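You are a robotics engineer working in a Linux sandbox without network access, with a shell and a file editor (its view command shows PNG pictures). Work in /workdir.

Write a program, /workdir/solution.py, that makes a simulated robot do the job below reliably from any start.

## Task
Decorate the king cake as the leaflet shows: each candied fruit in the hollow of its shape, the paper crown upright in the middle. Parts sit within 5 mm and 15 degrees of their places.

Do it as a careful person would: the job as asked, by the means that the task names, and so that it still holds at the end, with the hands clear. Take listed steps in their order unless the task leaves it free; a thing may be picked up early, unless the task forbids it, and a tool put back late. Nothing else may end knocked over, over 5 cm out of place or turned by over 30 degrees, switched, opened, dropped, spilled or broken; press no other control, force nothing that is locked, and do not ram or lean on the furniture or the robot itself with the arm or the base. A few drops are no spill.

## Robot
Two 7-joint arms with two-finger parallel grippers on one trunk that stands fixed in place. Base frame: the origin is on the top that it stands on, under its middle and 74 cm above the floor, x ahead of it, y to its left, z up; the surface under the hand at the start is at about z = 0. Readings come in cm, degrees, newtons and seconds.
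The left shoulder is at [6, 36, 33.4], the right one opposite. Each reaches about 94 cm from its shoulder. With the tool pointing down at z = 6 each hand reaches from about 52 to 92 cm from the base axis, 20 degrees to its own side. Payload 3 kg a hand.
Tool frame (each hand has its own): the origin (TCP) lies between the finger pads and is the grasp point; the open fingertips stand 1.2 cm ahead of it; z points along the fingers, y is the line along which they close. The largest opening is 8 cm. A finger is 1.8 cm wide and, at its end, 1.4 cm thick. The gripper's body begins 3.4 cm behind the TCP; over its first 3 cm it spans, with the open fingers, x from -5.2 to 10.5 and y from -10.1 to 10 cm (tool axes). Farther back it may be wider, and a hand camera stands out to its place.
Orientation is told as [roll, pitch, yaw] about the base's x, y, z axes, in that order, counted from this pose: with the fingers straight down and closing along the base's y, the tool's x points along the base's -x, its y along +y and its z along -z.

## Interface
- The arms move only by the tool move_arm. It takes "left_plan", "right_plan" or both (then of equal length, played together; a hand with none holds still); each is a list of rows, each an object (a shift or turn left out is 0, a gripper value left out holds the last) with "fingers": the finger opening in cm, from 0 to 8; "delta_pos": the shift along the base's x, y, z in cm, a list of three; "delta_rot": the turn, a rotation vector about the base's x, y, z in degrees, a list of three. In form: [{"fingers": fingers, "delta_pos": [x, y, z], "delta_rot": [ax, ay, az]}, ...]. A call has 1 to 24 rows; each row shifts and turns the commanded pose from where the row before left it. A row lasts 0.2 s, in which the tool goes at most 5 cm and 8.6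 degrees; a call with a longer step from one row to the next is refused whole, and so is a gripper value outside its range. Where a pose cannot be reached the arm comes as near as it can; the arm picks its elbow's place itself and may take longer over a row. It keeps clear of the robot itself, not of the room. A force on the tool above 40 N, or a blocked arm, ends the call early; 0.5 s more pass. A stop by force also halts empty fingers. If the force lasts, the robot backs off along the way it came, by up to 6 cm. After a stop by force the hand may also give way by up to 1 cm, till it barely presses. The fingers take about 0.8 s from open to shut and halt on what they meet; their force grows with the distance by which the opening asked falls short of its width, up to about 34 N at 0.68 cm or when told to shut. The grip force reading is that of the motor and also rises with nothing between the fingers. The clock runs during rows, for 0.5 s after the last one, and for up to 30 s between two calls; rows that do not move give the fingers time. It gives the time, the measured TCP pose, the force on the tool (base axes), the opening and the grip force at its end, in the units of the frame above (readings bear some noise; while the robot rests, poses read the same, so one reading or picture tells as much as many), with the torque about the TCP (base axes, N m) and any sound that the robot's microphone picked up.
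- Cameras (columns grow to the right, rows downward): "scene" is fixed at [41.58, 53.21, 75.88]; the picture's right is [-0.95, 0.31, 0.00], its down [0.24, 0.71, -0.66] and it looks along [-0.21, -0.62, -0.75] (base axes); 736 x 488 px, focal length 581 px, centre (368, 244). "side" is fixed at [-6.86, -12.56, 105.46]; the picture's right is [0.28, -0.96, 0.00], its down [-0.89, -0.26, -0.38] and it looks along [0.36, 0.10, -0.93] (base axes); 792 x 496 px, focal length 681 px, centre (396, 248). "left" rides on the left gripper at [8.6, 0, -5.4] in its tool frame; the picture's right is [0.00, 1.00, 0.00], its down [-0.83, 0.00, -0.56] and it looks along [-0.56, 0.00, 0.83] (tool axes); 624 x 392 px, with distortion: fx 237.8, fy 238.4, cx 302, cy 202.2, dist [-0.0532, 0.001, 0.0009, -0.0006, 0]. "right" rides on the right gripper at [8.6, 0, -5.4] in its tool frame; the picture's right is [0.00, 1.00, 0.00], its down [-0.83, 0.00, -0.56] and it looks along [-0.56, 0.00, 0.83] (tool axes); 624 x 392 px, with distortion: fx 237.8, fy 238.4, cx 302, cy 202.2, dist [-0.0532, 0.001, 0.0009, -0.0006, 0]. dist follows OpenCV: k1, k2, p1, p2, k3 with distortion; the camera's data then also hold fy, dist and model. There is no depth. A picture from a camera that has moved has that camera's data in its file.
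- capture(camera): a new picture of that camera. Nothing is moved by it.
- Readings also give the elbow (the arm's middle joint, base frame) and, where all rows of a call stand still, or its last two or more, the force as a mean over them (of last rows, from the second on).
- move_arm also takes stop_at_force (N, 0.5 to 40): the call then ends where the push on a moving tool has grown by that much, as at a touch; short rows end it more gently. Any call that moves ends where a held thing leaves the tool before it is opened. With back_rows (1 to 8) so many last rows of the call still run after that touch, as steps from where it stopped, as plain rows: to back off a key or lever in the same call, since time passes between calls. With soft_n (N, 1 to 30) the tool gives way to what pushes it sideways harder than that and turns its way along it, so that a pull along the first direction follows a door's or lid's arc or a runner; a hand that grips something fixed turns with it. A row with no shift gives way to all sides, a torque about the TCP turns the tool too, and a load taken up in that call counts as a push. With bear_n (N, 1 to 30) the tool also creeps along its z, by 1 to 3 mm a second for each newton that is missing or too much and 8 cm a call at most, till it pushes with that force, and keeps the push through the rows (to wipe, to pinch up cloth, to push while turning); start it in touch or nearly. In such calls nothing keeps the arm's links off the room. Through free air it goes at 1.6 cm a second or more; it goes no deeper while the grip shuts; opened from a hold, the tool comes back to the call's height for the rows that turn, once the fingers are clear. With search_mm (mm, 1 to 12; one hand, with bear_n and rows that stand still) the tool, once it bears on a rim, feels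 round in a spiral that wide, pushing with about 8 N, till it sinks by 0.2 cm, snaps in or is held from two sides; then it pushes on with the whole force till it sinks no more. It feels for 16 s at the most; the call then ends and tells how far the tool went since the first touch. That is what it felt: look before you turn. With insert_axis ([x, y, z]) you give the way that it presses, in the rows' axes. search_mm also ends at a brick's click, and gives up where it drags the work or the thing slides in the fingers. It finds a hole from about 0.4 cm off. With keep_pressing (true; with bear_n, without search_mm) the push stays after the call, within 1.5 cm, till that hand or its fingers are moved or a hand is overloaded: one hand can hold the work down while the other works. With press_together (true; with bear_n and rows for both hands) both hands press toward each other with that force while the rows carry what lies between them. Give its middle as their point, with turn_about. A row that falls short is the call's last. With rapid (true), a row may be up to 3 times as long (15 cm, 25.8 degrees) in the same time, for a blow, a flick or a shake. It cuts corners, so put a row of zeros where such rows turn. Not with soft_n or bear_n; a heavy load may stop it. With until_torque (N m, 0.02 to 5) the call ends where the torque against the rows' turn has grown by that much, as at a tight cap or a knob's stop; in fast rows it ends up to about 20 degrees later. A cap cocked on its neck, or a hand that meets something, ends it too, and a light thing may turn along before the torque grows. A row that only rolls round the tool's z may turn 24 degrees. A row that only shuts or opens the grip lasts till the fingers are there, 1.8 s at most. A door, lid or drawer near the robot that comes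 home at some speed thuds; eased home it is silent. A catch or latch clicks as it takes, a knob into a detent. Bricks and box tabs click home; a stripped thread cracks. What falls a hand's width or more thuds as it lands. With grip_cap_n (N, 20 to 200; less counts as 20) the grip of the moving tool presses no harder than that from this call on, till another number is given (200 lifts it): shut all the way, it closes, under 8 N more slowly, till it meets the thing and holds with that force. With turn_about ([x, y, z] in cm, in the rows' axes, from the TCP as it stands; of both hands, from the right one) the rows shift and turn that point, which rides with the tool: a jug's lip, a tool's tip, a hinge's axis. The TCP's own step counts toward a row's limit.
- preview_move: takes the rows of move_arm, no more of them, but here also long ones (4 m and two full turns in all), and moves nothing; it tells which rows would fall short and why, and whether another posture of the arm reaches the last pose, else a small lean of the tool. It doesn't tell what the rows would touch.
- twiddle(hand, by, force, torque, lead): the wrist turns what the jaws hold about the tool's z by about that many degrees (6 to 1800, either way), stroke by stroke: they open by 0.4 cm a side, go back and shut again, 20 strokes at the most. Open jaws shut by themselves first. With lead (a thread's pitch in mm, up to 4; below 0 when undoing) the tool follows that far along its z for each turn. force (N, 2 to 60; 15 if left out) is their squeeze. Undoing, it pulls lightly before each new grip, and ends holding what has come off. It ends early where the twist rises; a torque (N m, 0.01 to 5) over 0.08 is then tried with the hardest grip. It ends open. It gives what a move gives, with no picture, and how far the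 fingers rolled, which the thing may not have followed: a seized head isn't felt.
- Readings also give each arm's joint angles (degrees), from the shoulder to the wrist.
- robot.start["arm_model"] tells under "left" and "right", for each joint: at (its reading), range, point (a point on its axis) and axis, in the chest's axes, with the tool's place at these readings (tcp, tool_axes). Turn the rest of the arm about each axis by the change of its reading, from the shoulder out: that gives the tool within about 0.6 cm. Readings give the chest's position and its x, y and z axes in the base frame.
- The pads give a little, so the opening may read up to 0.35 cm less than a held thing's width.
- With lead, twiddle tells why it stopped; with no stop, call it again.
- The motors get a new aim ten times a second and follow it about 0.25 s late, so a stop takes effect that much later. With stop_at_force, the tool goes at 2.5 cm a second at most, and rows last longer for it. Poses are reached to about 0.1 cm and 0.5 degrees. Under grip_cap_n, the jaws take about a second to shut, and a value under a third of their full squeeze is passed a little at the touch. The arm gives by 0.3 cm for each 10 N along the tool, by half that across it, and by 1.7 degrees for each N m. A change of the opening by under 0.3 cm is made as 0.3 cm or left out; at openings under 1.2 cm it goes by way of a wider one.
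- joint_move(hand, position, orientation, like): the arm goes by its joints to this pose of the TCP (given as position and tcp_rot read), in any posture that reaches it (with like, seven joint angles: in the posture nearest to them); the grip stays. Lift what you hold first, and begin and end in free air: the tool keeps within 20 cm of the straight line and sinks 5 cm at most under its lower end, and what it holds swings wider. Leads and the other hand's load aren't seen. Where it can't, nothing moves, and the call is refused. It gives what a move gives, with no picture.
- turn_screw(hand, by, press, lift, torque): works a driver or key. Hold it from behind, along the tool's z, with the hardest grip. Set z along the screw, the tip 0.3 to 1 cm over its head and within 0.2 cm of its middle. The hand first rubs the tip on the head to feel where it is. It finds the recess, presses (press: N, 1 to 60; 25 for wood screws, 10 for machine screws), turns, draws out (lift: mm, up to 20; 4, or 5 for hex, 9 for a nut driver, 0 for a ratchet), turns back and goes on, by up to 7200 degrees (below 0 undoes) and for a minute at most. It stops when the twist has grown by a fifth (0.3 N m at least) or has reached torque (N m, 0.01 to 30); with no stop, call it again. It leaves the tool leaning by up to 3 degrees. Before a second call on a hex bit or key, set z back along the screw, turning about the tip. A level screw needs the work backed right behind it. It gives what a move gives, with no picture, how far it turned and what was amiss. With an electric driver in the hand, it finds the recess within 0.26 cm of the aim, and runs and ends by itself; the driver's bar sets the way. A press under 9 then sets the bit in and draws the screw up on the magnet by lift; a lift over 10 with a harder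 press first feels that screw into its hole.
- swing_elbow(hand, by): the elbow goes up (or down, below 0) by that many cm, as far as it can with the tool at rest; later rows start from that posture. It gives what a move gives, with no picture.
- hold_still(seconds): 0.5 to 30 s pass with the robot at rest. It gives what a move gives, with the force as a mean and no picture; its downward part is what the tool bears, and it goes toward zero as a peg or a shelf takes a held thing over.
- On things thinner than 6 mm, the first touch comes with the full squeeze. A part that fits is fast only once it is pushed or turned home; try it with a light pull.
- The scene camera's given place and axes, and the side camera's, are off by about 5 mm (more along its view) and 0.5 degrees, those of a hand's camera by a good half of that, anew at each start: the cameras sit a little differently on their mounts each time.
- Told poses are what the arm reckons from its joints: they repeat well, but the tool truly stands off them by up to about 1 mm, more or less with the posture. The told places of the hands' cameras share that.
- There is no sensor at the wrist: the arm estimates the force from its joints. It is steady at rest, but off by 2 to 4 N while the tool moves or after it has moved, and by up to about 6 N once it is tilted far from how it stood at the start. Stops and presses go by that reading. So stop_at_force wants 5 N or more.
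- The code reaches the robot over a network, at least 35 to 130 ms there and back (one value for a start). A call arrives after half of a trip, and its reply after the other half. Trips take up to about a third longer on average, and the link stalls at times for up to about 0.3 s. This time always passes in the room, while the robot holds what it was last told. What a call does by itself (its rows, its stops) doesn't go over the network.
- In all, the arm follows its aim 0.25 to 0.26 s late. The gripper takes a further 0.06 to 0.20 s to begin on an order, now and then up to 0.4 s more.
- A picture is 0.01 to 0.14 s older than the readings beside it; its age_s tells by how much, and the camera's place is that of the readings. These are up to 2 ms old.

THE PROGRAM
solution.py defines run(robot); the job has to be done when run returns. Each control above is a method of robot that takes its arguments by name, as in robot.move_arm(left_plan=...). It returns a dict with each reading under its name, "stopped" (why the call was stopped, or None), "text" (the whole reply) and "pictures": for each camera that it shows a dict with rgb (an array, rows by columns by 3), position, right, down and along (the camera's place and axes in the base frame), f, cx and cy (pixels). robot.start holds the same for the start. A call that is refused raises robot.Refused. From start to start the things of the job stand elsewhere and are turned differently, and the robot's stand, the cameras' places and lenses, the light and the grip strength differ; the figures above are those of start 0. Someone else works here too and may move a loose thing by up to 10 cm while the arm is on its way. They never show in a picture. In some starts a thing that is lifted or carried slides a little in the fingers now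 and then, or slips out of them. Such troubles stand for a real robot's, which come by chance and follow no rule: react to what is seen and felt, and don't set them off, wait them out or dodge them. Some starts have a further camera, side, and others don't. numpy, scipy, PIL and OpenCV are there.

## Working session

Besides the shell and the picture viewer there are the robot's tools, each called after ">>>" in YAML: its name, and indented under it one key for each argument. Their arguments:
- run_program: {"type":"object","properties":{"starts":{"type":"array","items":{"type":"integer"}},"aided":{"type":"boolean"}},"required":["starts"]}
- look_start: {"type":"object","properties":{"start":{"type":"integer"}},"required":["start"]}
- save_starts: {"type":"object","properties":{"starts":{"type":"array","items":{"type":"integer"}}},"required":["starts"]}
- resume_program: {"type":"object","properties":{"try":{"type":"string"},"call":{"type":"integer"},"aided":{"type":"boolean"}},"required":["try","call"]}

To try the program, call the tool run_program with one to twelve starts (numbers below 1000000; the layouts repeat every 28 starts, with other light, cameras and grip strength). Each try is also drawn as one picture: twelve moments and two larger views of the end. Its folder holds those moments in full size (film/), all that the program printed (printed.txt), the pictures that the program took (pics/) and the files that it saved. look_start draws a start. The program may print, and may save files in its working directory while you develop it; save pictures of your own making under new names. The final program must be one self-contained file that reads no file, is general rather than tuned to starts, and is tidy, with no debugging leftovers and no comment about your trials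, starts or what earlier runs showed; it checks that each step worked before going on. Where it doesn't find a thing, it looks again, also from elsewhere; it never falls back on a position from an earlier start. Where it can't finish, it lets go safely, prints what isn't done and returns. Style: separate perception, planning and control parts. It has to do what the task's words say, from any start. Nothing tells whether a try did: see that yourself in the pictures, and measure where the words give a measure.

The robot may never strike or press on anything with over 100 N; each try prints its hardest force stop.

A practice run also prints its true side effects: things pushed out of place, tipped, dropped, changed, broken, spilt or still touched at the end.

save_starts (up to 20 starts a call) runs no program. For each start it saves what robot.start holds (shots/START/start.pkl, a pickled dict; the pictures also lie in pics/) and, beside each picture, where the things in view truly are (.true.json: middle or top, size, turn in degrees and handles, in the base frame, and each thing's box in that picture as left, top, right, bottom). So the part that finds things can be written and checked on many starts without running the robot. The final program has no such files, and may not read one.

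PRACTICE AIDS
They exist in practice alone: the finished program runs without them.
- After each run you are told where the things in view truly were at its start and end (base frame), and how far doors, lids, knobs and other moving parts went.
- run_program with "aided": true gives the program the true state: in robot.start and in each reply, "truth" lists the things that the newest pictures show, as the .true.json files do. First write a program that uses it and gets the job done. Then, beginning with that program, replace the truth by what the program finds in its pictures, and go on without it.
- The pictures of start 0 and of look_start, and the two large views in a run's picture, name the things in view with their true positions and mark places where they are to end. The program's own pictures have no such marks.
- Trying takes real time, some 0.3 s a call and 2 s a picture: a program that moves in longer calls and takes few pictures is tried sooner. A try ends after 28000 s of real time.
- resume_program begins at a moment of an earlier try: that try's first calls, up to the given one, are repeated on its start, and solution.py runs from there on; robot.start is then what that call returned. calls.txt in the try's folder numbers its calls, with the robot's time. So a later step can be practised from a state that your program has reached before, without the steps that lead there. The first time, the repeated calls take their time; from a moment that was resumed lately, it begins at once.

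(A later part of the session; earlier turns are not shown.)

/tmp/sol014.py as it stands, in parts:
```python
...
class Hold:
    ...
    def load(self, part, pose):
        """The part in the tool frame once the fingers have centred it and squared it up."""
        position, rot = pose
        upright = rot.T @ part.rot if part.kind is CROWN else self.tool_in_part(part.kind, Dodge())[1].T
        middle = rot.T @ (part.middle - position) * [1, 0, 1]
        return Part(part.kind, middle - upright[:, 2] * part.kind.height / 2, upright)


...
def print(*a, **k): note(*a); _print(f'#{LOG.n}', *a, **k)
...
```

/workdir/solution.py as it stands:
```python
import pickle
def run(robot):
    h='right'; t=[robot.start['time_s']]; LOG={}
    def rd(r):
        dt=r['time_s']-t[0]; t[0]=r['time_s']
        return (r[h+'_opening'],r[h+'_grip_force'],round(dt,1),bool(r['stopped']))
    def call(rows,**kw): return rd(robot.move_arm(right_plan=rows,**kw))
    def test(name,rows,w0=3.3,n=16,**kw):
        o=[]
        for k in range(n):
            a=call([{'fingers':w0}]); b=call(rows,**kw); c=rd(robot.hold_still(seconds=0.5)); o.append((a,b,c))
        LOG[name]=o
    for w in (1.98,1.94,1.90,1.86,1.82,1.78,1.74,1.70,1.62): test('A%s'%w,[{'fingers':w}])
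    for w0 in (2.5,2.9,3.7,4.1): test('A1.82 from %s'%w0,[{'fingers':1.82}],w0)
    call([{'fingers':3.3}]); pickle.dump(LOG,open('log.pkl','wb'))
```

```bash
cd /workdir && cat > dev/gx.py <<'E'
import pickle,sys
L=pickle.load(open(f'/workdir/runs/{sys.argv[1]}/log.pkl','rb'))
for k,o in L.items():
    print(k.ljust(15),' '.join('%.2f/%.0f%s%s%s'%(b[0],b[1],'S' if b[3] else '','' if b[2]<1.35 else '(%.1f)'%b[2],'' if abs(c[1]-b[1])<1.5 else '>%.0f'%c[1]) for a,b,c in o))
    if len(sys.argv)>2: print('   open'.ljust(15),' '.join('%.2f'%a[0] for a,b,c in o))
E
python3 dev/gx.py 015_start37 1
```

```text
A1.98           1.89/5 1.76/23 2.02/1 1.91/5 1.91/5 1.76/22 2.02/2 1.76/23 2.02/1 1.76/23 2.02/1 1.91/5 1.78/23 2.02/1 1.78/22 2.02/1
   open         3.32 3.30 3.28 3.32 3.32 3.32 3.28 3.32 3.28 3.32 3.28 3.32 3.32 3.28 3.32 3.28
A1.94           1.97/2 1.76/27 1.89/5 1.97/2 1.76/26 1.89/6 1.97/2 1.76/26 1.89/6 1.97/2 1.91/6 1.97/2 1.91/6 1.97/2 1.76/26 1.91/6(1.4)
   open         3.32 3.28 3.25 3.30 3.28 3.25 3.30 3.28 3.25 3.30 3.28 3.32 3.28 3.32 3.28 3.25
A1.9            1.74/27S 1.74/26 1.74/27S 1.74/26 1.74/27 1.74/27 1.74/27S 1.74/26 1.76/27 1.74/26 1.74/27S 1.74/27 1.74/27S 1.74/27 1.74/27 1.74/27
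   open         3.32 3.34 3.34 3.34 3.34 3.34 3.34 3.34 3.34 3.34 3.34 3.34 3.34 3.34 3.34 3.34
A1.86           1.93/3 1.93/3 1.93/3 1.93/3 1.93/3 1.93/3 1.93/3 1.93/3 1.93/3 1.93/3 1.93/3 1.93/4 1.93/3 1.93/3 1.93/3 1.93/4
   open         3.34 3.34 3.34 3.34 3.34 3.34 3.34 3.34 3.34 3.34 3.34 3.34 3.34 3.34 3.34 3.34
A1.82           1.89/6 1.91/4 1.87/11>4 1.85/11>30 1.89/3 1.89/3 1.89/3 1.89/3 1.89/3 1.89/3 1.89/3 1.89/3 1.89/3 1.89/3 1.89/3 1.89/3
   open         3.34 3.28 3.32 3.32 3.30 3.30 3.30 3.30 3.30 3.30 3.30 3.30 3.30 3.30 3.30 3.30
A1.78           1.68/30S(1.5) 1.68/26S 1.68/30S 1.68/26S(1.5) 1.68/26S 1.78/25>30 1.76/27 1.68/26S(1.4) 1.74/26 1.68/26S 1.76/27 1.70/25S 1.68/30S(1.4) 1.68/26S 1.78/27 1.70/25S
   open         3.30 3.30 3.30 3.28 3.30 3.30 3.28 3.30 3.30 3.30 3.30 3.30 3.30 3.30 3.30 3.30
A1.74           1.85/4 1.83/7(1.4) 1.83/7 1.83/7 1.83/7 1.83/7 1.83/7 1.83/7 1.83/6 1.83/7 1.83/7 1.83/8(1.4) 1.83/6 1.83/7 1.83/7 1.83/7
   open         3.30 3.25 3.32 3.32 3.32 3.32 3.32 3.34 3.34 3.34 3.32 3.32 3.32 3.34 3.34 3.34
A1.7            1.83/7 1.81/6(1.7) 1.81/7 1.83/7(1.7) 1.81/6(1.6) 1.83/7 1.83/6(1.7) 1.83/6(1.6) 1.83/6(1.7) 1.83/6(1.6) 1.83/6(1.5) 1.83/7 1.83/6(1.6) 1.83/6(1.6) 1.83/7(1.7) 1.81/7
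   open         3.34 3.34 3.32 3.32 3.32 3.32 3.32 3.32 3.32 3.32 3.32 3.34 3.32 3.34 3.34 3.34
A1.62           1.78/9(1.6) 1.78/10 1.78/11 1.78/10 1.78/10 1.81/9(1.7) 1.81/10(1.7) 1.78/9(1.6) 1.78/9(1.5) 1.81/9(1.5) 1.78/11 1.81/9(1.5) 1.81/10 1.78/9(1.7) 1.78/10 1.76/10
   open         3.32 3.28 3.28 3.30 3.30 3.30 3.30 3.30 3.30 3.30 3.30 3.30 3.30 3.30 3.30 3.30
A1.82 from 2.5  1.87/3 1.70/24S 1.68/24S 1.89/2 1.87/2 1.87/2 1.87/3 1.87/3 1.87/3 1.87/3 1.87/3 1.87/3 1.87/3 1.87/3 1.87/3 1.87/3
   open         2.48 2.48 2.50 2.50 2.48 2.48 2.48 2.48 2.48 2.48 2.48 2.48 2.48 2.48 2.48 2.48
A1.82 from 2.9  1.87/3 1.87/3 1.87/3 1.87/3 1.87/3 1.87/3 1.87/3 1.87/3 1.87/3 1.87/3 1.87/2 1.87/3 1.87/3 1.87/3 1.87/3 1.87/3
   open         2.88 2.88 2.88 2.88 2.88 2.88 2.88 2.88 2.88 2.88 2.88 2.88 2.88 2.88 2.88 2.88
A1.82 from 3.7  1.87/3 1.87/3 1.87/3 1.87/2 1.87/3 1.87/3 1.87/3 1.87/3 1.87/3 1.87/4 1.87/3 1.87/3 1.70/24S 1.70/25S(1.4) 1.89/2 1.89/3
   open         3.67 3.67 3.67 3.67 3.67 3.67 3.67 3.67 3.67 3.67 3.67 3.67 3.67 3.70 3.70 3.67
A1.82 from 4.1  1.87/3 1.87/3 1.87/3 1.87/3 1.87/4 1.87/3 1.87/3 1.87/3 1.70/24S 1.70/24S(1.6) 1.89/2 1.89/2 1.89/3 1.89/3 1.89/3 1.89/4
   open         4.07 4.07 4.07 4.07 4.07 4.07 4.07 4.07 4.05 4.12 4.09 4.07 4.07 4.07 4.07 4.07
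```

```bash
cd /workdir && ls && wc -l src/*.py && cat src/a_common.py && cat dev/build.sh
```

```text
__pycache__
dev
pics
runs
shots
solution.py
src
start0
  268 src/a_common.py
  495 src/b_perception.py
  618 src/c_planning.py
   92 src/d_control.py
  349 src/e_job.py
 1822 total
"""Decorate the king cake: twelve candied fruits into their hollows, then the paper crown.

Parts: the things of the job, perception, planning, control, and the job that joins them.
Lengths are in cm, forces in N, angles in radians unless a name says degrees.
"""
import itertools
from contextlib import suppress
from dataclasses import dataclass, field, replace

import cv2
import numpy as np
from scipy import ndimage
from scipy.optimize import least_squares, linear_sum_assignment
from scipy.sparse.csgraph import dijkstra
from scipy.spatial.transform import Rotation

# ======================================================================================
# The things of the job
# ======================================================================================

HANDS = ("left", "right")
UP = np.array([0.0, 0.0, 1.0])
TOOL_DOWN = np.diag([-1.0, 1.0, -1.0])
FINGERTIP = 1.2           # how far the fingertips stand ahead of the TCP
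FINGER_HALF_WIDTH = 0.9


def turn_z(angle):
    return Rotation.from_euler("z", angle).as_matrix()


def turn_y(angle):
    return Rotation.from_euler("y", angle).as_matrix()


def turn_x(angle):
    return Rotation.from_euler("x", angle).as_matrix()


def turns_between(rot_from, rot_to):
    """Rotation vectors that lead from one orientation to another."""
    return Rotation.from_matrix(rot_to @ np.swapaxes(rot_from, -1, -2)).as_rotvec()


def heading(angle):
    """The level unit vectors at the given angles."""
    angle = np.asarray(angle, float)
    return np.stack([np.cos(angle), np.sin(angle), np.zeros_like(angle)], -1)


def wrap(angle, period=2 * np.pi):
    return (angle + period / 2) % period - period / 2


def other_hand(hand):
    return HANDS[1 - HANDS.index(hand)]


def tool_pose(reply, hand):
    """The TCP and the tool's orientation, as a reply of the robot tells them."""
    turn = Rotation.from_euler("xyz", reply[f"{hand}_tcp_rot"], degrees=True)
    return np.array(reply[f"{hand}_position"], float), turn.as_matrix() @ TOOL_DOWN


def oval(length, width, squareness=2.0, count=32):
    """Points round a level oval; it is an ellipse at a squareness of 2."""
    circle = heading(np.linspace(0, 2 * np.pi, count, endpoint=False))
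    return circle / np.linalg.norm(circle, squareness, axis=1, keepdims=True) * [length / 2, width / 2, 0]


def layered(length, width, layers, squareness=2.0):
    """Points on a stack of ovals, each given as (height, share of the full size)."""
    return np.vstack([oval(length, width, squareness) * share + z * UP for z, share in layers])


def bevelled_bar(length, width, height, bevel):
    half = np.array([length, width, height]) / 2
    corners = np.array(list(itertools.product((-1, 1), repeat=3)))
    faces = [corners * (half - bevel * (1 - axis)) for axis in np.eye(3)]
    return np.vstack(faces) + height / 2 * UP


def crown_wall(radii, band, height):
    """The flat pieces of a crown's wall, two to each spike."""
    corners = [[heading(i * np.pi / CROWN_SPIKES) * radius + z * UP for radius in radii for z in (0, top)]
               for i, top in enumerate([band, height] * CROWN_SPIKES)]
    return tuple(np.array(corners[i - 1] + corners[i]) for i in range(len(corners)))


@dataclass(frozen=True)
class Colour:
    """Ranges of hue (degrees, red at 0), saturation and brightness."""
    hue: tuple
    saturation: tuple
    brightness: tuple = (-10, 300)
    gloom: float = 25.0     # the brightness under which it can't be told from other colours

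    def match(self, rgb):
        """From 0 to 1, how well each pixel of a picture fits."""
        hue, saturation, brightness = cv2.split(cv2.cvtColor(np.maximum(rgb, 0), cv2.COLOR_RGB2HSV))
        fit = 1.0
        for value, (low, high), soft in ((wrap(hue, 360), self.hue, 6), (saturation, self.saturation, 0.12),
                                         (brightness, self.brightness, 20)):
            fit = fit * np.clip(np.minimum(value - low, high - value) / soft + 0.5, 0, 1)
        return fit

    def may_match(self, rgb):
        return np.maximum(self.match(rgb), np.clip((self.gloom - rgb.max(-1)) / 15, 0, 1))


@dataclass(frozen=True, eq=False)
class Kind:
    """A kind of part. Its frame lies in the middle of its foot, x along its length."""
    name: str
    length: float
    width: float
    height: float
    grip_level: float      # height of the fingertips over its foot while it is held
    colour: Colour
    pieces: tuple          # sets of points whose hulls make up its shape
    hollow: tuple = ()     # length, width and squareness of its hollow in the cake
    period: float = 0.0    # the least turn after which it looks the same; 0 if it always does

    @property
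    def is_round(self):
        return self.length == self.width


CROWN_SPIKES = 8
ORANGE = Kind("orange", 3.7, 2.0, 1.5, 0.4, Colour((11, 39), (0.62, 2)),
              (layered(3.64, 1.92, [(0, 0.66), (0.25, 0.97), (0.55, 1), (0.9, 0.94), (1.25, 0.73), (1.5, 0.33)], 1.8),),
              (4.75, 2.5, 2.1), np.pi)
STRIP = Kind("pumpkin strip", 3.7, 1.4, 1.4, 0.5, Colour((65, 140), (0.28, 2)),
             (bevelled_bar(3.57, 1.35, 1.36, 0.16),), (4.83, 1.9, 4.6), np.pi)
FIG = Kind("fig", 2.8, 2.8, 2.8, 0.45, Colour((-50, 9), (0.18, 0.66), (-10, 170), 45),
           (layered(2.74, 2.74, [(0, 0.51), (0.3, 0.92), (0.7, 1), (1.1, 0.99), (1.5, 0.8), (2.8, 0.04)]),),
           (3.3, 3.3, 2.3))
CHERRY = Kind("cherry", 2.1, 2.1, 1.9, 0.45, Colour((-12, 10), (0.6, 2)),
              (layered(1.97, 1.97, [(0, 0.6), (0.25, 0.82), (0.6, 0.99), (0.95, 1), (1.3, 0.97), (1.65, 0.76),
                                    (1.87, 0.22)]),), (2.6, 2.6, 2.4))
CROWN = Kind("paper crown", 5.6, 5.6, 4.0, 2.7, Colour((17, 52), (0.68, 2)),
             crown_wall((2.68, 2.8), 2.93, 4.12), period=2 * np.pi / CROWN_SPIKES)

LEAFLET_STEPS = (ORANGE, STRIP, FIG, CHERRY, CROWN)
HOLLOW_KINDS = (STRIP, FIG, ORANGE, CHERRY) * 3     # anticlockwise, evenly spaced
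HOLLOW_RING = 8.2
HOLLOW_FLOOR = 4.8
HOLLOW_RIM = 5.16
CAKE_TOP = 5.6
CAKE_HALF_WIDTH = 4.2
CAKE_ROUNDING = 2.75
PLATE_RADIUS = 13.6
PLATE_TOP = 0.4
DISH_SIZE = (21.0, 16.0)
DISH_FLOOR = 0.4
DISH_RIM = 1.2
LEAFLET_WIDTH = 42.0
LEAFLET_HEIGHT = 26.5
LEAFLET_LEAN = np.radians(26.5)
LEAFLET_DEPTH = 19.5
CLUTTER_FRONT = 16.0    # x from which on other things may stand
PLACE_TOLERANCE = 0.4
TURN_TOLERANCE = np.radians(11)


@dataclass(eq=False)
class Part:
    """A fruit or the crown, or a seat where one is to go."""
    kind: Kind
    foot: np.ndarray
    rot: np.ndarray
    doubt: float = np.inf    # how far off its measured place may be

    @property
    def yaw(self):
        return np.arctan2(self.rot[1, 0], self.rot[0, 0])

    @property
    def middle(self):
        return self.foot + self.rot[:, 2] * self.kind.height / 2

    def pieces(self):
        return [self.foot + piece @ self.rot.T for piece in self.kind.pieces]

    def points(self):
        return np.vstack(self.pieces())

    def misfit(self, other):
        """How far it lies from the other's place, and how far it is turned or tilted from it."""
        turn = 0.0 if self.kind.is_round else abs(wrap(self.yaw - other.yaw, np.pi))
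        tilt = np.arccos(np.clip(self.rot[:, 2] @ other.rot[:, 2], -1, 1))
        return np.linalg.norm(self.middle - other.middle), max(turn, tilt)

    def sits_in(self, seat):
        shift, turn = self.misfit(seat)
        return self.kind is seat.kind and shift < PLACE_TOLERANCE and turn < TURN_TOLERANCE


@dataclass(eq=False)
class Flat:
    """The level pose of something that stands on the table."""
    xy: np.ndarray
    yaw: float

    def to_base(self, local):
        return np.asarray(local, float) @ turn_z(self.yaw).T + np.append(self.xy, 0)

    def to_local(self, points):
        return (np.asarray(points, float) - np.append(self.xy, 0)) @ turn_z(self.yaw)


def cake_seats(cake):
    """The twelve seats of the fruits and, last, that of the crown."""
    angles = np.arange(len(HOLLOW_KINDS)) * 2 * np.pi / len(HOLLOW_KINDS)
    seats = [Part(kind, cake.to_base(heading(a) * HOLLOW_RING + HOLLOW_FLOOR * UP), turn_z(cake.yaw + a))
             for kind, a in zip(HOLLOW_KINDS, angles)]
    return seats + [Part(CROWN, cake.to_base(PLATE_TOP * UP), turn_z(cake.yaw))]


@dataclass
class Scene:
    """What is known of the table and of all that stands on it."""
    cake: Flat = None
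    seats: list = field(default_factory=list)
    dishes: list = field(default_factory=list)
    parts: list = field(default_factory=list)
    leaflets: list = field(default_factory=list)  # the middle of each one's front edge; x leads behind it
    far_edge: float = np.inf                      # x of the wall ahead
    right_edge: float = -np.inf                   # y of the wall on the right
    left_edge: float = np.inf                     # y from which on other things stand on the table

    def put_cake(self, cake):
        """Takes a new pose of the cake; its seats and what lies on it go along."""
        if self.cake is None:
            self.seats = cake_seats(cake)
        else:
            for part in self.seats + [part for part in self.parts if self.is_on_cake(part.foot)]:
                part.foot = cake.to_base(self.cake.to_local(part.foot))
                part.rot = turn_z(cake.yaw - self.cake.yaw) @ part.rot
        self.cake = cake

    def is_on_cake(self, point):
        return np.linalg.norm(point[:2] - self.cake.xy) < HOLLOW_RING + CAKE_HALF_WIDTH

    def is_on_table(self, point):
        return -5 < point[0] < self.far_edge and self.right_edge < point[1] < self.left_edge

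    def dish_under(self, point):
        return next((dish for dish in self.dishes
                     if np.all(np.abs(dish.to_local(point)[:2]) < np.array(DISH_SIZE) / 2)), None)

    def level_under(self, point):
        """The height at which a part would rest there."""
        from_middle = np.linalg.norm(point[:2] - self.cake.xy)
        if abs(from_middle - HOLLOW_RING) < CAKE_HALF_WIDTH - 1:
            in_hollow = any(np.linalg.norm(seat.foot[:2] - point[:2]) < 0.8 for seat in self.seats)
            return HOLLOW_FLOOR if in_hollow else CAKE_TOP
        if from_middle < PLATE_RADIUS:
            return PLATE_TOP
        return DISH_FLOOR if self.dish_under(point) else 0.0

    def empty_seats(self, kind):
        return [seat for seat in self.seats
                if seat.kind is kind and not any(part.sits_in(seat) for part in self.parts)]

    def loose_parts(self, kind):
        return [part for part in self.parts
                if part.kind is kind and not any(part.sits_in(seat) for seat in self.seats)]
#!/bin/bash
# usage: build.sh final | dev
cd /workdir; cat src/*.py > solution.py
[ $1 = dev ] && cat dev/hooks.py >> solution.py
python3 -m py_compile solution.py && wc -l solution.py
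```

```bash
cd /workdir && cat src/b_perception.py
```

```text
# ======================================================================================
# Perception
# ======================================================================================

WOOD = Colour((22, 38), (0.32, 0.68), (25, 300))
WHITE = Colour((-200, 200), (-1, 0.28), (70, 300))
CRUMB = Colour((33, 58), (0.28, 0.85))
CRUST = Colour((6, 32), (0.56, 2))
DARK_LEVEL = 12.0       # added to pixel values so that their logarithms stay calm in the dark
MOUNT_SPREAD = np.array([0.3, 0.3, 0.4, 0.006, 0.006, 0.006])
TABLE_SPAN = ((-10, 90), (-130, 100))
LEVEL_WAYS = np.eye(3)[:2]
COARSE_BLUR, FINE_BLUR = 1.6, 0.8
CLEAR_OUTLINE, FAINT_OUTLINE = 0.33, 0.2


class View:
    """A picture with its camera's pose and lens. The correction of the pose is shared and may change."""

    def __init__(self, picture, camera, correction):
        self.camera, self.correction = camera, correction
        self.told_position = np.array(picture["position"], float)
        self.told_axes = np.column_stack([picture["right"], picture["down"], picture["along"]])
        self.focal = np.array([picture["f"], picture.get("fy", picture["f"])])
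        self.centre = np.array([picture["cx"], picture["cy"]])
        self.distortion = np.array(picture.get("dist", np.zeros(5)), float)
        self.logs = {0: np.log(np.float32(picture["rgb"]) + DARK_LEVEL)}
        self.clear = np.pad(np.ones(np.array(picture["rgb"].shape[:2]) - 6, np.uint8), 3)

    @property
    def position(self):
        return self.told_position + self.told_axes @ self.correction[:3]

    @property
    def axes(self):
        return self.told_axes @ Rotation.from_rotvec(self.correction[3:]).as_matrix()

    def project(self, points):
        local = (points - self.position) @ self.axes
        flat = local[..., :2] / np.maximum(local[..., 2:], 0.4 * np.linalg.norm(local, axis=-1, keepdims=True))
        k1, k2, p1, p2, k3 = self.distortion
        square = np.sum(flat ** 2, -1, keepdims=True).clip(None, 4)
        bent = flat * (1 + square * (k1 + square * (k2 + square * k3)) + 2 * flat @ [[p2], [p1]]) + square * [p2, p1]
        return np.where(local[..., 2:] > 0, self.centre + self.focal * bent, -1e3)

    def point_at(self, pixel, level):
        """Where the pixel's ray meets a height."""
        flat = cv2.undistortPoints(((pixel - self.centre) / self.focal).reshape(1, 1, 2), np.eye(3), self.distortion)
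        ray = self.axes @ np.append(flat, 1)
        return self.position + ray * (level - self.position[2]) / min(ray[2], -1e-3)

    def scale_at(self, point):
        """Pixels to the cm."""
        return self.focal[0] / max((point - self.position) @ self.axes[:, 2], 1.0)

    def slant_at(self, point):
        ray = self.position - point
        return np.arccos(ray[2] / np.linalg.norm(ray))

    def blurred(self, blur):
        if blur not in self.logs:
            self.logs[blur] = cv2.GaussianBlur(self.logs[0], (0, 0), blur)
        return self.logs[blur]

    def sample(self, pixels, blur=0.8):
        """Logarithms of the colours at a table of pixels."""
        return cv2.remap(self.blurred(blur), np.float32(pixels), None, cv2.INTER_LINEAR)

    def shows(self, pixels):
        return mask_at(self.clear, pixels)

    def mask_of(self, bodies, margin=0):
        """The pixels that convex bodies cover, each given by points."""
        mask = np.zeros_like(self.clear)
        for body in bodies:
            pixels = self.project(body)
            pixels = pixels[pixels[:, 0] != -1e3]
            if len(pixels):
                cv2.fillConvexPoly(mask, cv2.convexHull(np.int32(np.round(pixels * 16))), 1, shift=4)
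        return cv2.dilate(mask, np.ones((2 * margin + 1,) * 2, np.uint8))


def colours(logs):
    return np.exp(logs) - np.float32(DARK_LEVEL)


def mask_at(mask, pixels):
    column, row = np.moveaxis(np.clip(np.round(pixels), 0, np.array(mask.shape[::-1]) - 1).astype(int), -1, 0)
    return mask[row, column] > 0


def finger_bodies(opening):
    """The pad and the shank of each finger, in the tool frame."""
    def section(z, inner, outer, half_width):
        return [(x, opening / 2 + y, z) for x in (-half_width, half_width) for y in (inner, outer)]
    pad = section(FINGERTIP, 0, 1.4, FINGER_HALF_WIDTH) + section(-0.7, 0, 1.5, FINGER_HALF_WIDTH)
    shank = section(-0.4, 0.7, 1.6, FINGER_HALF_WIDTH) + section(-3.4, 1.3, 3.4, 1.2)
    return [np.array(body) * [1, side, 1] for body in (pad, shank) for side in (-1, 1)]


# ---- patterns of colour, seen from above -------------------------------------------------

def grid(xs, ys, level=0.0):
    return np.stack(np.meshgrid(xs, ys, [level], indexing="ij"), -1)[:, :, 0]


def from_above(views, points, colour):
    """How well each point of a grid has the colour, as a mean over the views that show it."""
    total, count = 0.0, 0
    for view in views:
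        pixels = view.project(points)
        shown = view.shows(pixels)
        total, count = total + shown * colour.match(colours(view.sample(pixels))), count + shown
    return np.float32(total / np.maximum(count, 1))


@dataclass(frozen=True)
class Pattern:
    """How a flat thing looks: regions(points in its frame) gives each colour's share of the points."""
    regions: callable
    level: float
    radius: float

    def scores(self, views, xs, ys, yaws):
        """How well it fits at each yaw and place, from -1 to 1."""
        step = xs[1] - xs[0]
        pad = int(self.radius / step) + 1
        around = grid(*[np.arange(-pad, pad + 1) * step] * 2)
        points = grid(*[axis[0] + np.arange(-pad, len(axis) + pad) * step for axis in (xs, ys)], self.level)
        evidence, scores = {}, np.zeros((len(yaws), len(xs), len(ys)))
        for score, yaw in zip(scores, yaws):
            regions = {colour: share / share.sum() for colour, share in self.regions(around @ turn_z(yaw)).items()}
            for colour, share in regions.items():
                if colour not in evidence:
                    evidence[colour] = from_above(views, points, colour)
                kernel = share - (sum(regions.values()) - share) / (len(regions) - 1)
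                score += cv2.filter2D(evidence[colour], -1, kernel)[pad:-pad, pad:-pad] / len(regions)
        return scores

    def find(self, views, span, yaws, step, apart_from=()):
        """Its best pose within a span of x and y, not on the given flats, and the score there."""
        for _ in range(2):
            xs, ys = (np.arange(low, high + step, step) for low, high in span)
            scores = self.scores(views, xs, ys, yaws)
            for flat in apart_from:
                scores[:, np.linalg.norm(grid(xs, ys)[..., :2] - flat.xy, axis=2) < self.radius] = -1
            turn, row, column = np.unravel_index(scores.argmax(), scores.shape)
            best = Flat(np.array([xs[row], ys[column]]), yaws[turn])
            span, step = best.xy[:, None] + [-1.5 * step, 1.5 * step], step / 3
            yaws = best.yaw + np.linspace(-0.75, 0.75, 7) * (yaws[1] - yaws[0])
        return best, scores.max()


def ramp(depth):
    """The share of a grid's cell that lies within an edge, at that depth from it."""
    return np.clip(depth / 0.4 + 0.5, 0, 1)


def dish_regions(points):
    over = np.abs(points[..., :2]) - np.array(DISH_SIZE) / 2 + 2
    outside = np.linalg.norm(np.maximum(over, 0), axis=-1) + np.minimum(over.max(-1), 0) - 2
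    return {WHITE: ramp(-outside) * ramp(outside + 2.5), WOOD: ramp(outside) * ramp(2 - outside)}


def leaflet_regions(points):
    behind, within = points[..., 0], LEAFLET_WIDTH / 2 - np.abs(points[..., 1])
    sheet = ramp(behind) * ramp(within)
    near = ramp(behind + 2) * ramp(1.5 - behind) * ramp(within + 4)
    return {WHITE: sheet * near, WOOD: (1 - sheet) * near}


def cake_regions(points):
    hollows = 0
    for seat in cake_seats(Flat(np.zeros(2), 0.0))[:-1]:
        length, width, squareness = seat.kind.hollow
        local = ((points - seat.foot) @ seat.rot)[..., :2] / [length / 2, width / 2]
        hollows = hollows + ramp((1 - np.linalg.norm(local, squareness, axis=-1)) * width / 2)
    ring = ramp(CAKE_HALF_WIDTH - 0.8 - np.abs(np.linalg.norm(points, axis=-1) - HOLLOW_RING))
    return {CRUMB: hollows, CRUST: ring * (1 - hollows)}


DISH_PATTERN = Pattern(dish_regions, DISH_RIM - 0.2, 15.5)
LEAFLET_PATTERN = Pattern(leaflet_regions, 0.0, LEAFLET_WIDTH / 2 + 5)
CAKE_PATTERN = Pattern(cake_regions, HOLLOW_RIM, HOLLOW_RING + CAKE_HALF_WIDTH)


# ---- outlines ----------------------------------------------------------------------------

@dataclass
class Outline:
    """Points of a thing that lie on its outline in a view, with the outward normals in the picture."""
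    view: View
    colour: Colour
    points: np.ndarray
    normals: np.ndarray
    share: float            # how much of the whole outline they stand for
    decoy: Colour = None    # edges against this colour may belong to something else

    @classmethod
    def of(cls, view, pieces, colour, count=48):
        """The outline of a body of convex pieces, as far as the picture shows it."""
        points, normals = [], []
        for piece in pieces:
            pixels = view.project(piece)
            loop = cv2.convexHull(np.float32(pixels), returnPoints=False)[:, 0]
            loop = np.append(loop, loop[0])
            sides = np.diff(pixels[loop], axis=0)
            run = np.append(0, np.cumsum(np.linalg.norm(sides, axis=1) + 1e-6))
            stations = np.linspace(0, run[-1], 2 * max(count // len(pieces), 10) + 1)[1::2]
            points.append(np.column_stack([np.interp(stations, run, axis) for axis in piece[loop].T]))
            normals.append((sides[:, ::-1] * [1, -1] / np.diff(run)[:, None])[np.searchsorted(run, stations) - 1])
        points, normals = np.vstack(points), np.vstack(normals)
        whole = cls(view, colour, points, normals, 1.0)
        if len(pieces) > 1:
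            whole = replace(whole.only(~mask_at(view.mask_of(pieces), view.project(points) + 2 * normals)), share=1.0)
        return whole.only(view.shows(view.project(whole.points) + whole.normals))

    def only(self, keep):
        return replace(self, points=self.points[keep], normals=self.normals[keep],
                       share=self.share * keep.sum() / max(len(keep), 1))

    def scores(self, shifts, blur):
        """For each shift, how clearly an edge with the thing's colour on its inner side runs along it."""
        if len(self.points) < 4:
            return np.zeros(len(shifts))
        pixels, step = self.view.project(self.points + shifts[:, None]), 1.3 * blur * self.normals
        deep, inner, outer, far = (self.view.sample(pixels + times * step, blur) for times in (-2, -1, 1, 2))
        jump = inner - outer
        contrast = np.linalg.norm(jump - 0.5 * jump.mean(-1, keepdims=True), axis=-1)
        belongs = self.colour.may_match(colours(deep))
        if self.decoy:
            belongs = belongs * (1 - self.decoy.match(colours(far)))
        return np.mean(belongs * contrast / (contrast + 0.25), axis=1)

    def best_shift(self, directions, reach, blur, stiffness=0.0):
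        """The shift within reach along the directions that fits best, and its score."""
        steps = np.linspace(-reach, reach, 2 * int(reach * self.view.scale_at(self.points.mean(0)) / blur + 1.5) + 1)
        shifts = np.stack(np.meshgrid(*[steps] * len(directions)), -1).reshape(-1, len(directions)) @ directions
        scores = self.scores(shifts, blur)
        best = np.argmax(scores - stiffness * np.sum(shifts ** 2, 1))
        return shifts[best], scores[best]


def hollow_rim(seat):
    rim = oval(*seat.kind.hollow)
    return seat.foot + (rim + (HOLLOW_RIM - HOLLOW_FLOOR - 0.04 * rim[:, :1] ** 2) * UP) @ seat.rot.T


def cake_hull(cake):
    outer = 2 * (HOLLOW_RING + CAKE_HALF_WIDTH)
    return cake.to_base(layered(outer, outer, [(0, 1), (3.5, 1), (5, 0.9), (CAKE_TOP, 0.75)]))


def leaflet_hull(leaflet):
    top = LEAFLET_HEIGHT * np.array([np.tan(LEAFLET_LEAN), 0, 1])
    return leaflet.to_base([share * top + [0, y, 0] for share in np.linspace(0, 1, 6)
                            for y in np.linspace(-0.52, 0.52, 9) * LEAFLET_WIDTH])


# ---- the scene ---------------------------------------------------------------------------

class Perception:
    """Keeps the scene up to date from pictures."""

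    def __init__(self, scene, start):
        self.scene = scene
        self.corrections = {camera: np.zeros(6) for camera in start["pictures"]}
        self.sightings = []     # view, point in the cake's frame and pixel, for the hand cameras' calibration

    def view(self, picture, camera, reply):
        view = View(picture, camera, self.corrections[camera])
        if camera in HANDS:
            position, rot = tool_pose(reply, camera)
            fingers = [position + body @ rot.T for body in finger_bodies(reply[f"{camera}_opening"])]
            view.clear[view.mask_of(fingers) > 0] = 0
            view.clear[int(0.945 * len(view.clear)):] = 0
        return view

    # ---- the table ----

    def map_table(self, views):
        """Finds the leaflet, the dishes and the table's edges in the hands' views."""
        views = [view for view in views if view.camera in HANDS]
        if self.scene.cake:
            self.find_leaflet(views)
            self.find_dishes(views)
        self.find_edges(views)

    def find_edges(self, views):
        """The table reaches as far as its top has been seen."""
        xs, ys = (np.arange(low, high, 1.0) for low, high in TABLE_SPAN)
        wood = from_above(views, grid(xs, ys), WOOD) > 0.7
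        labels, count = ndimage.label(ndimage.binary_opening(wood, np.ones((4, 4))))
        rows, columns = np.nonzero((labels > 0) & (np.bincount(labels.ravel())[labels] > 150))
        if not count or not len(rows):
            return
        self.scene.far_edge, self.scene.right_edge = xs[rows.max()], ys[columns.min()]
        if self.scene.dishes:
            beside = max(dish.to_base(oval(*DISH_SIZE, 8))[:, 1].max() for dish in self.scene.dishes)
            lane = (xs > CLUTTER_FRONT + 2) & (xs < self.scene.cake.xy[0] + PLATE_RADIUS - 2)
            taken = ndimage.binary_opening(~wood[lane] & (ys > beside + 1), np.ones((4, 4))).any(0)
            self.scene.left_edge = ys[taken].min(initial=ys[-1]) - 1

    def find_leaflet(self, views):
        x, y = self.scene.cake.xy
        leaflet, score = LEAFLET_PATTERN.find(views, ((x + 5, x + 35), (y - 25, y + 25)),
                                              np.radians(np.arange(-30, 31, 3)), 0.6)
        if score > 0.35:
            self.scene.leaflets = [leaflet]

    def find_dishes(self, views):
        x, y = self.scene.cake.xy
        self.scene.dishes = []
        while len(self.scene.dishes) < 2:
            dish, score = DISH_PATTERN.find(views, ((x - 22, x + 22), (y - 50, y + 50)),
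                                            np.radians(np.arange(0, 180, 6)), 0.6, self.scene.dishes)
            if score < 0.5:
                break
            self.scene.dishes.append(dish)

    # ---- the cake ----

    def find_cake(self, views, near=None):
        """Looks for the ring of hollows, all over the table or near a place."""
        span, yaws = TABLE_SPAN, np.radians(np.arange(-60, 60, 4))
        if near:
            span, yaws = near.xy[:, None] + [-13, 13], near.yaw + yaws / (2 if self.landmark_parts() else 1)
        cake, score = CAKE_PATTERN.find(views, span, yaws, 0.4 if near else 0.6)
        if score > 0.2:
            self.scene.put_cake(cake)
        return score > 0.2

    def landmark_parts(self):
        return [part for part in self.scene.parts if self.scene.is_on_cake(part.foot)]

    def sight_cake(self, view, reach):
        """The empty hollows and the fruits that are in plain view: where each is expected, its shift, its score."""
        fruits = [part for part in self.landmark_parts() if part.kind is not CROWN]
        marks = [(part.middle, self.outline_of(view, part)) for part in fruits]
        marks += [(hollow_rim(seat).mean(0), Outline.of(view, [hollow_rim(seat)], CRUMB))
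                  for seat in self.scene.seats[:-1] if all(part.misfit(seat)[0] > 2.5 for part in fruits)]
        found = []
        for point, outline in marks:
            if outline.share > 0.7 and view.slant_at(point) < np.radians(55):
                shift, _ = outline.best_shift(LEVEL_WAYS, reach, COARSE_BLUR)
                more, score = replace(outline, points=outline.points + shift).best_shift(LEVEL_WAYS, 0.2, FINE_BLUR)
                found.append((point, shift + more, score))
        return found

    def fit_cake(self, view, calibrate):
        """Refines the cake's pose. To calibrate, it fits the hand cameras' mounts too, to all such views."""
        cake = self.scene.cake
        fresh = [(view, cake.to_local(point), view.project(point + shift))
                 for point, shift, score in self.sight_cake(view, 1.0) if score > FAINT_OUTLINE]
        if len(fresh) < 6:
            return False
        self.sightings = self.sightings + [fresh] if calibrate else []
        groups = [(group[0][0], np.array([s[1] for s in group]), np.array([s[2] for s in group]))
                  for group in self.sightings or [fresh]]
        mounts = [self.corrections[hand] for hand in HANDS if calibrate]

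        def misses(values):
            for mount, correction in zip(mounts, values[3:].reshape(-1, 6)):
                mount[:] = correction * MOUNT_SPREAD
            pose = Flat(values[:2], values[2])
            return np.concatenate([(seen.project(pose.to_base(points)) - pixels).ravel()
                                   for seen, points, pixels in groups] + [values[3:]])

        first = np.concatenate([cake.xy, [cake.yaw], *(mount / MOUNT_SPREAD for mount in mounts)])
        best = least_squares(misses, first, loss="soft_l1").x
        self.scene.put_cake(Flat(best[:2], best[2]))
        return np.median(np.abs(misses(best))) < 1.5

    def cake_has_moved(self, view):
        marks = self.sight_cake(view, 0.6)
        steady = [score > FAINT_OUTLINE and np.linalg.norm(shift) < 0.35 for _, shift, score in marks]
        return len(marks) >= 3 and np.mean(steady) < 0.3

    # ---- the parts ----

    def outline_of(self, view, part):
        """The part's outline without what the cake hides of it."""
        outline = Outline.of(view, part.pieces(), part.kind.colour, 96 if part.kind is CROWN else 48)
        rays, hidden = view.position - outline.points, np.zeros(len(outline.points), bool)
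        for level, half_width in ((HOLLOW_RIM, CAKE_HALF_WIDTH - 1.2), (3.2, CAKE_HALF_WIDTH)):
            way = rays * np.maximum(level - outline.points[:, 2:], 0) / rays[:, 2:]
            from_middle = np.linalg.norm((outline.points + way)[:, :2] - self.scene.cake.xy, axis=1)
            hidden |= (np.linalg.norm(way[:, :2], axis=1) > 0.4) & (np.abs(from_middle - HOLLOW_RING) < half_width)
        by_sugar = part.kind is ORANGE and self.scene.is_on_cake(part.foot) and part.foot[2] < CAKE_TOP + 0.1
        return replace(outline.only(~hidden), decoy=WHITE if by_sugar else None)

    def fit_part(self, view, part, reach, turn, ways=LEVEL_WAYS, stiffness=0.0):
        """The part, shifted and turned to where its outline fits best, and the score there."""
        coarse_turns = np.linspace(-1, 1, 2 * int(turn / 0.2 + 0.5) + 1) * min(turn, part.kind.period / 2)
        stages = ((reach, COARSE_BLUR, coarse_turns, stiffness),
                  (0.2, FINE_BLUR, np.linspace(-0.12, 0.12, 7), stiffness))
        for reach, blur, turns, stiffness in stages:
            tries = []
            for angle in turns if part.kind.period and len(turns) > 1 else [0.0]:
                turned = replace(part, rot=part.rot @ turn_z(angle))
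                outline = self.outline_of(view, turned)
                if outline.share > 0.25:
                    shift, score = outline.best_shift(ways, reach, blur, stiffness)
                    tries.append((replace(turned, foot=turned.foot + shift), score))
            if not tries:
                return part, 0.0
            part, score = max(tries, key=lambda fit: fit[1])
        return part, score

    @staticmethod
    def doubt(view, part):
        return 0.03 + 0.004 * np.linalg.norm(view.position - part.middle) / np.cos(view.slant_at(part.middle)) ** 2

    def measure(self, view, part, reach=0.8, turn=0.4):
        """Fits the part near where it is known to be and blends the result in. False if it is not there."""
        seen, score = self.fit_part(view, part, reach, turn)
        if score < FAINT_OUTLINE or not self.is_there(view, seen):
            return False
        old, new = min(part.doubt, 10) + 0.05, self.doubt(view, seen)
        weight = 1.0 if seen.misfit(part)[0] > 2 * (old + new) else old ** 2 / (old ** 2 + new ** 2)
        part.foot = part.foot + weight * (seen.foot - part.foot)
        part.rot = Rotation.from_rotvec(weight * turns_between(part.rot, seen.rot)).as_matrix() @ part.rot
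        part.doubt = new * np.sqrt(weight)
        return True

    @staticmethod
    def colour_share(view, part):
        """How much of the part's place in the picture has its colour or is too dark to tell."""
        rgb = colours(view.blurred(FINE_BLUR)[view.mask_of(part.pieces()) & view.clear > 0])[None]
        if not rgb.size:
            return 1.0
        return part.kind.colour.may_match(rgb).mean()

    def is_there(self, view, part):
        return self.colour_share(view, part) > 0.3

    def is_in_sight(self, view, part):
        return (np.linalg.norm(view.position - part.middle) < 50 and view.slant_at(part.middle) < np.radians(58)
                and self.outline_of(view, part).share > 0.65)

    def spot_parts(self, view, but=None):
        """Measures the loose parts in sight anew, forgets those that are gone and adds new ones."""
        parts = self.scene.parts
        missed = [part for part in parts if part is not but and not self.scene.is_on_cake(part.foot)
                  and self.is_in_sight(view, part) and not self.measure(view, part, 0.6, 0.2)]
        covered = [cake_hull(self.scene.cake), *map(leaflet_hull, self.scene.leaflets)]
        free = view.clear & ~view.mask_of(covered + [part.points() for part in parts if part not in missed], 3)
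        fresh = [part for kind in LEAFLET_STEPS for part in self.new_parts(view, kind, free)]
        for part in missed:
            if self.colour_share(view, part) < 0.2 or any(
                    other.kind is part.kind and other.misfit(part)[0] < part.kind.length for other in fresh):
                parts.remove(part)
        parts += fresh

    def new_parts(self, view, kind, free):
        """Parts of the kind among the blobs of its colour in the free pixels."""
        mask = np.uint8(kind.colour.match(colours(view.blurred(FINE_BLUR))) > 0.5) & free
        mask = cv2.morphologyEx(mask, cv2.MORPH_CLOSE, np.ones((5, 5) if kind is CROWN else (3, 3), np.uint8))
        found = []
        for blob in cv2.findContours(mask, cv2.RETR_EXTERNAL, cv2.CHAIN_APPROX_SIMPLE)[0]:
            moments = cv2.moments(cv2.convexHull(blob))
            if moments["m00"] < 25:
                continue
            guess = self.part_at(view, kind, np.array([moments["m10"], moments["m01"]]) / moments["m00"])
            size = cv2.contourArea(cv2.convexHull(np.float32(view.project(guess.points()))))
            if not (0.3 < moments["m00"] / size < 2.5 and self.scene.is_on_table(guess.foot)
                    and self.is_in_sight(view, guess)):
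                continue
            part, score = self.fit_part(view, guess, 0.3 * kind.length, np.pi / 2)
            rivals = [other for other in self.scene.parts + found if other.kind is not kind]
            if (score > CLEAR_OUTLINE and self.colour_share(view, part) > 0.45
                    and all(other.misfit(part)[0] > 1.2 for other in rivals + found)):
                found.append(replace(part, doubt=self.doubt(view, part)))
        return found

    def part_at(self, view, kind, pixel):
        level = 0.0
        for _ in range(2):
            middle = view.point_at(pixel, level + kind.height / 2)
            level = self.scene.level_under(middle)
        return Part(kind, middle - kind.height / 2 * UP, np.eye(3))

    def measure_held(self, view, pose, load):
        """The held part's pose in the tool frame, or None if it is not between the fingers."""
        position, rot = pose
        expected = Part(load.kind, position + rot @ load.foot, rot @ load.rot)
        across = np.cross(rot[:, 1], expected.middle - view.position)
        part, score = self.fit_part(view, expected, 1.0, 0.0, [across / np.linalg.norm(across)], stiffness=0.1)
        if score < FAINT_OUTLINE or not self.is_there(view, part):
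            return None
        if part.misfit(expected)[0] < 0.15:
            return load
        return Part(load.kind, rot.T @ (part.foot - position), rot.T @ part.rot)
```

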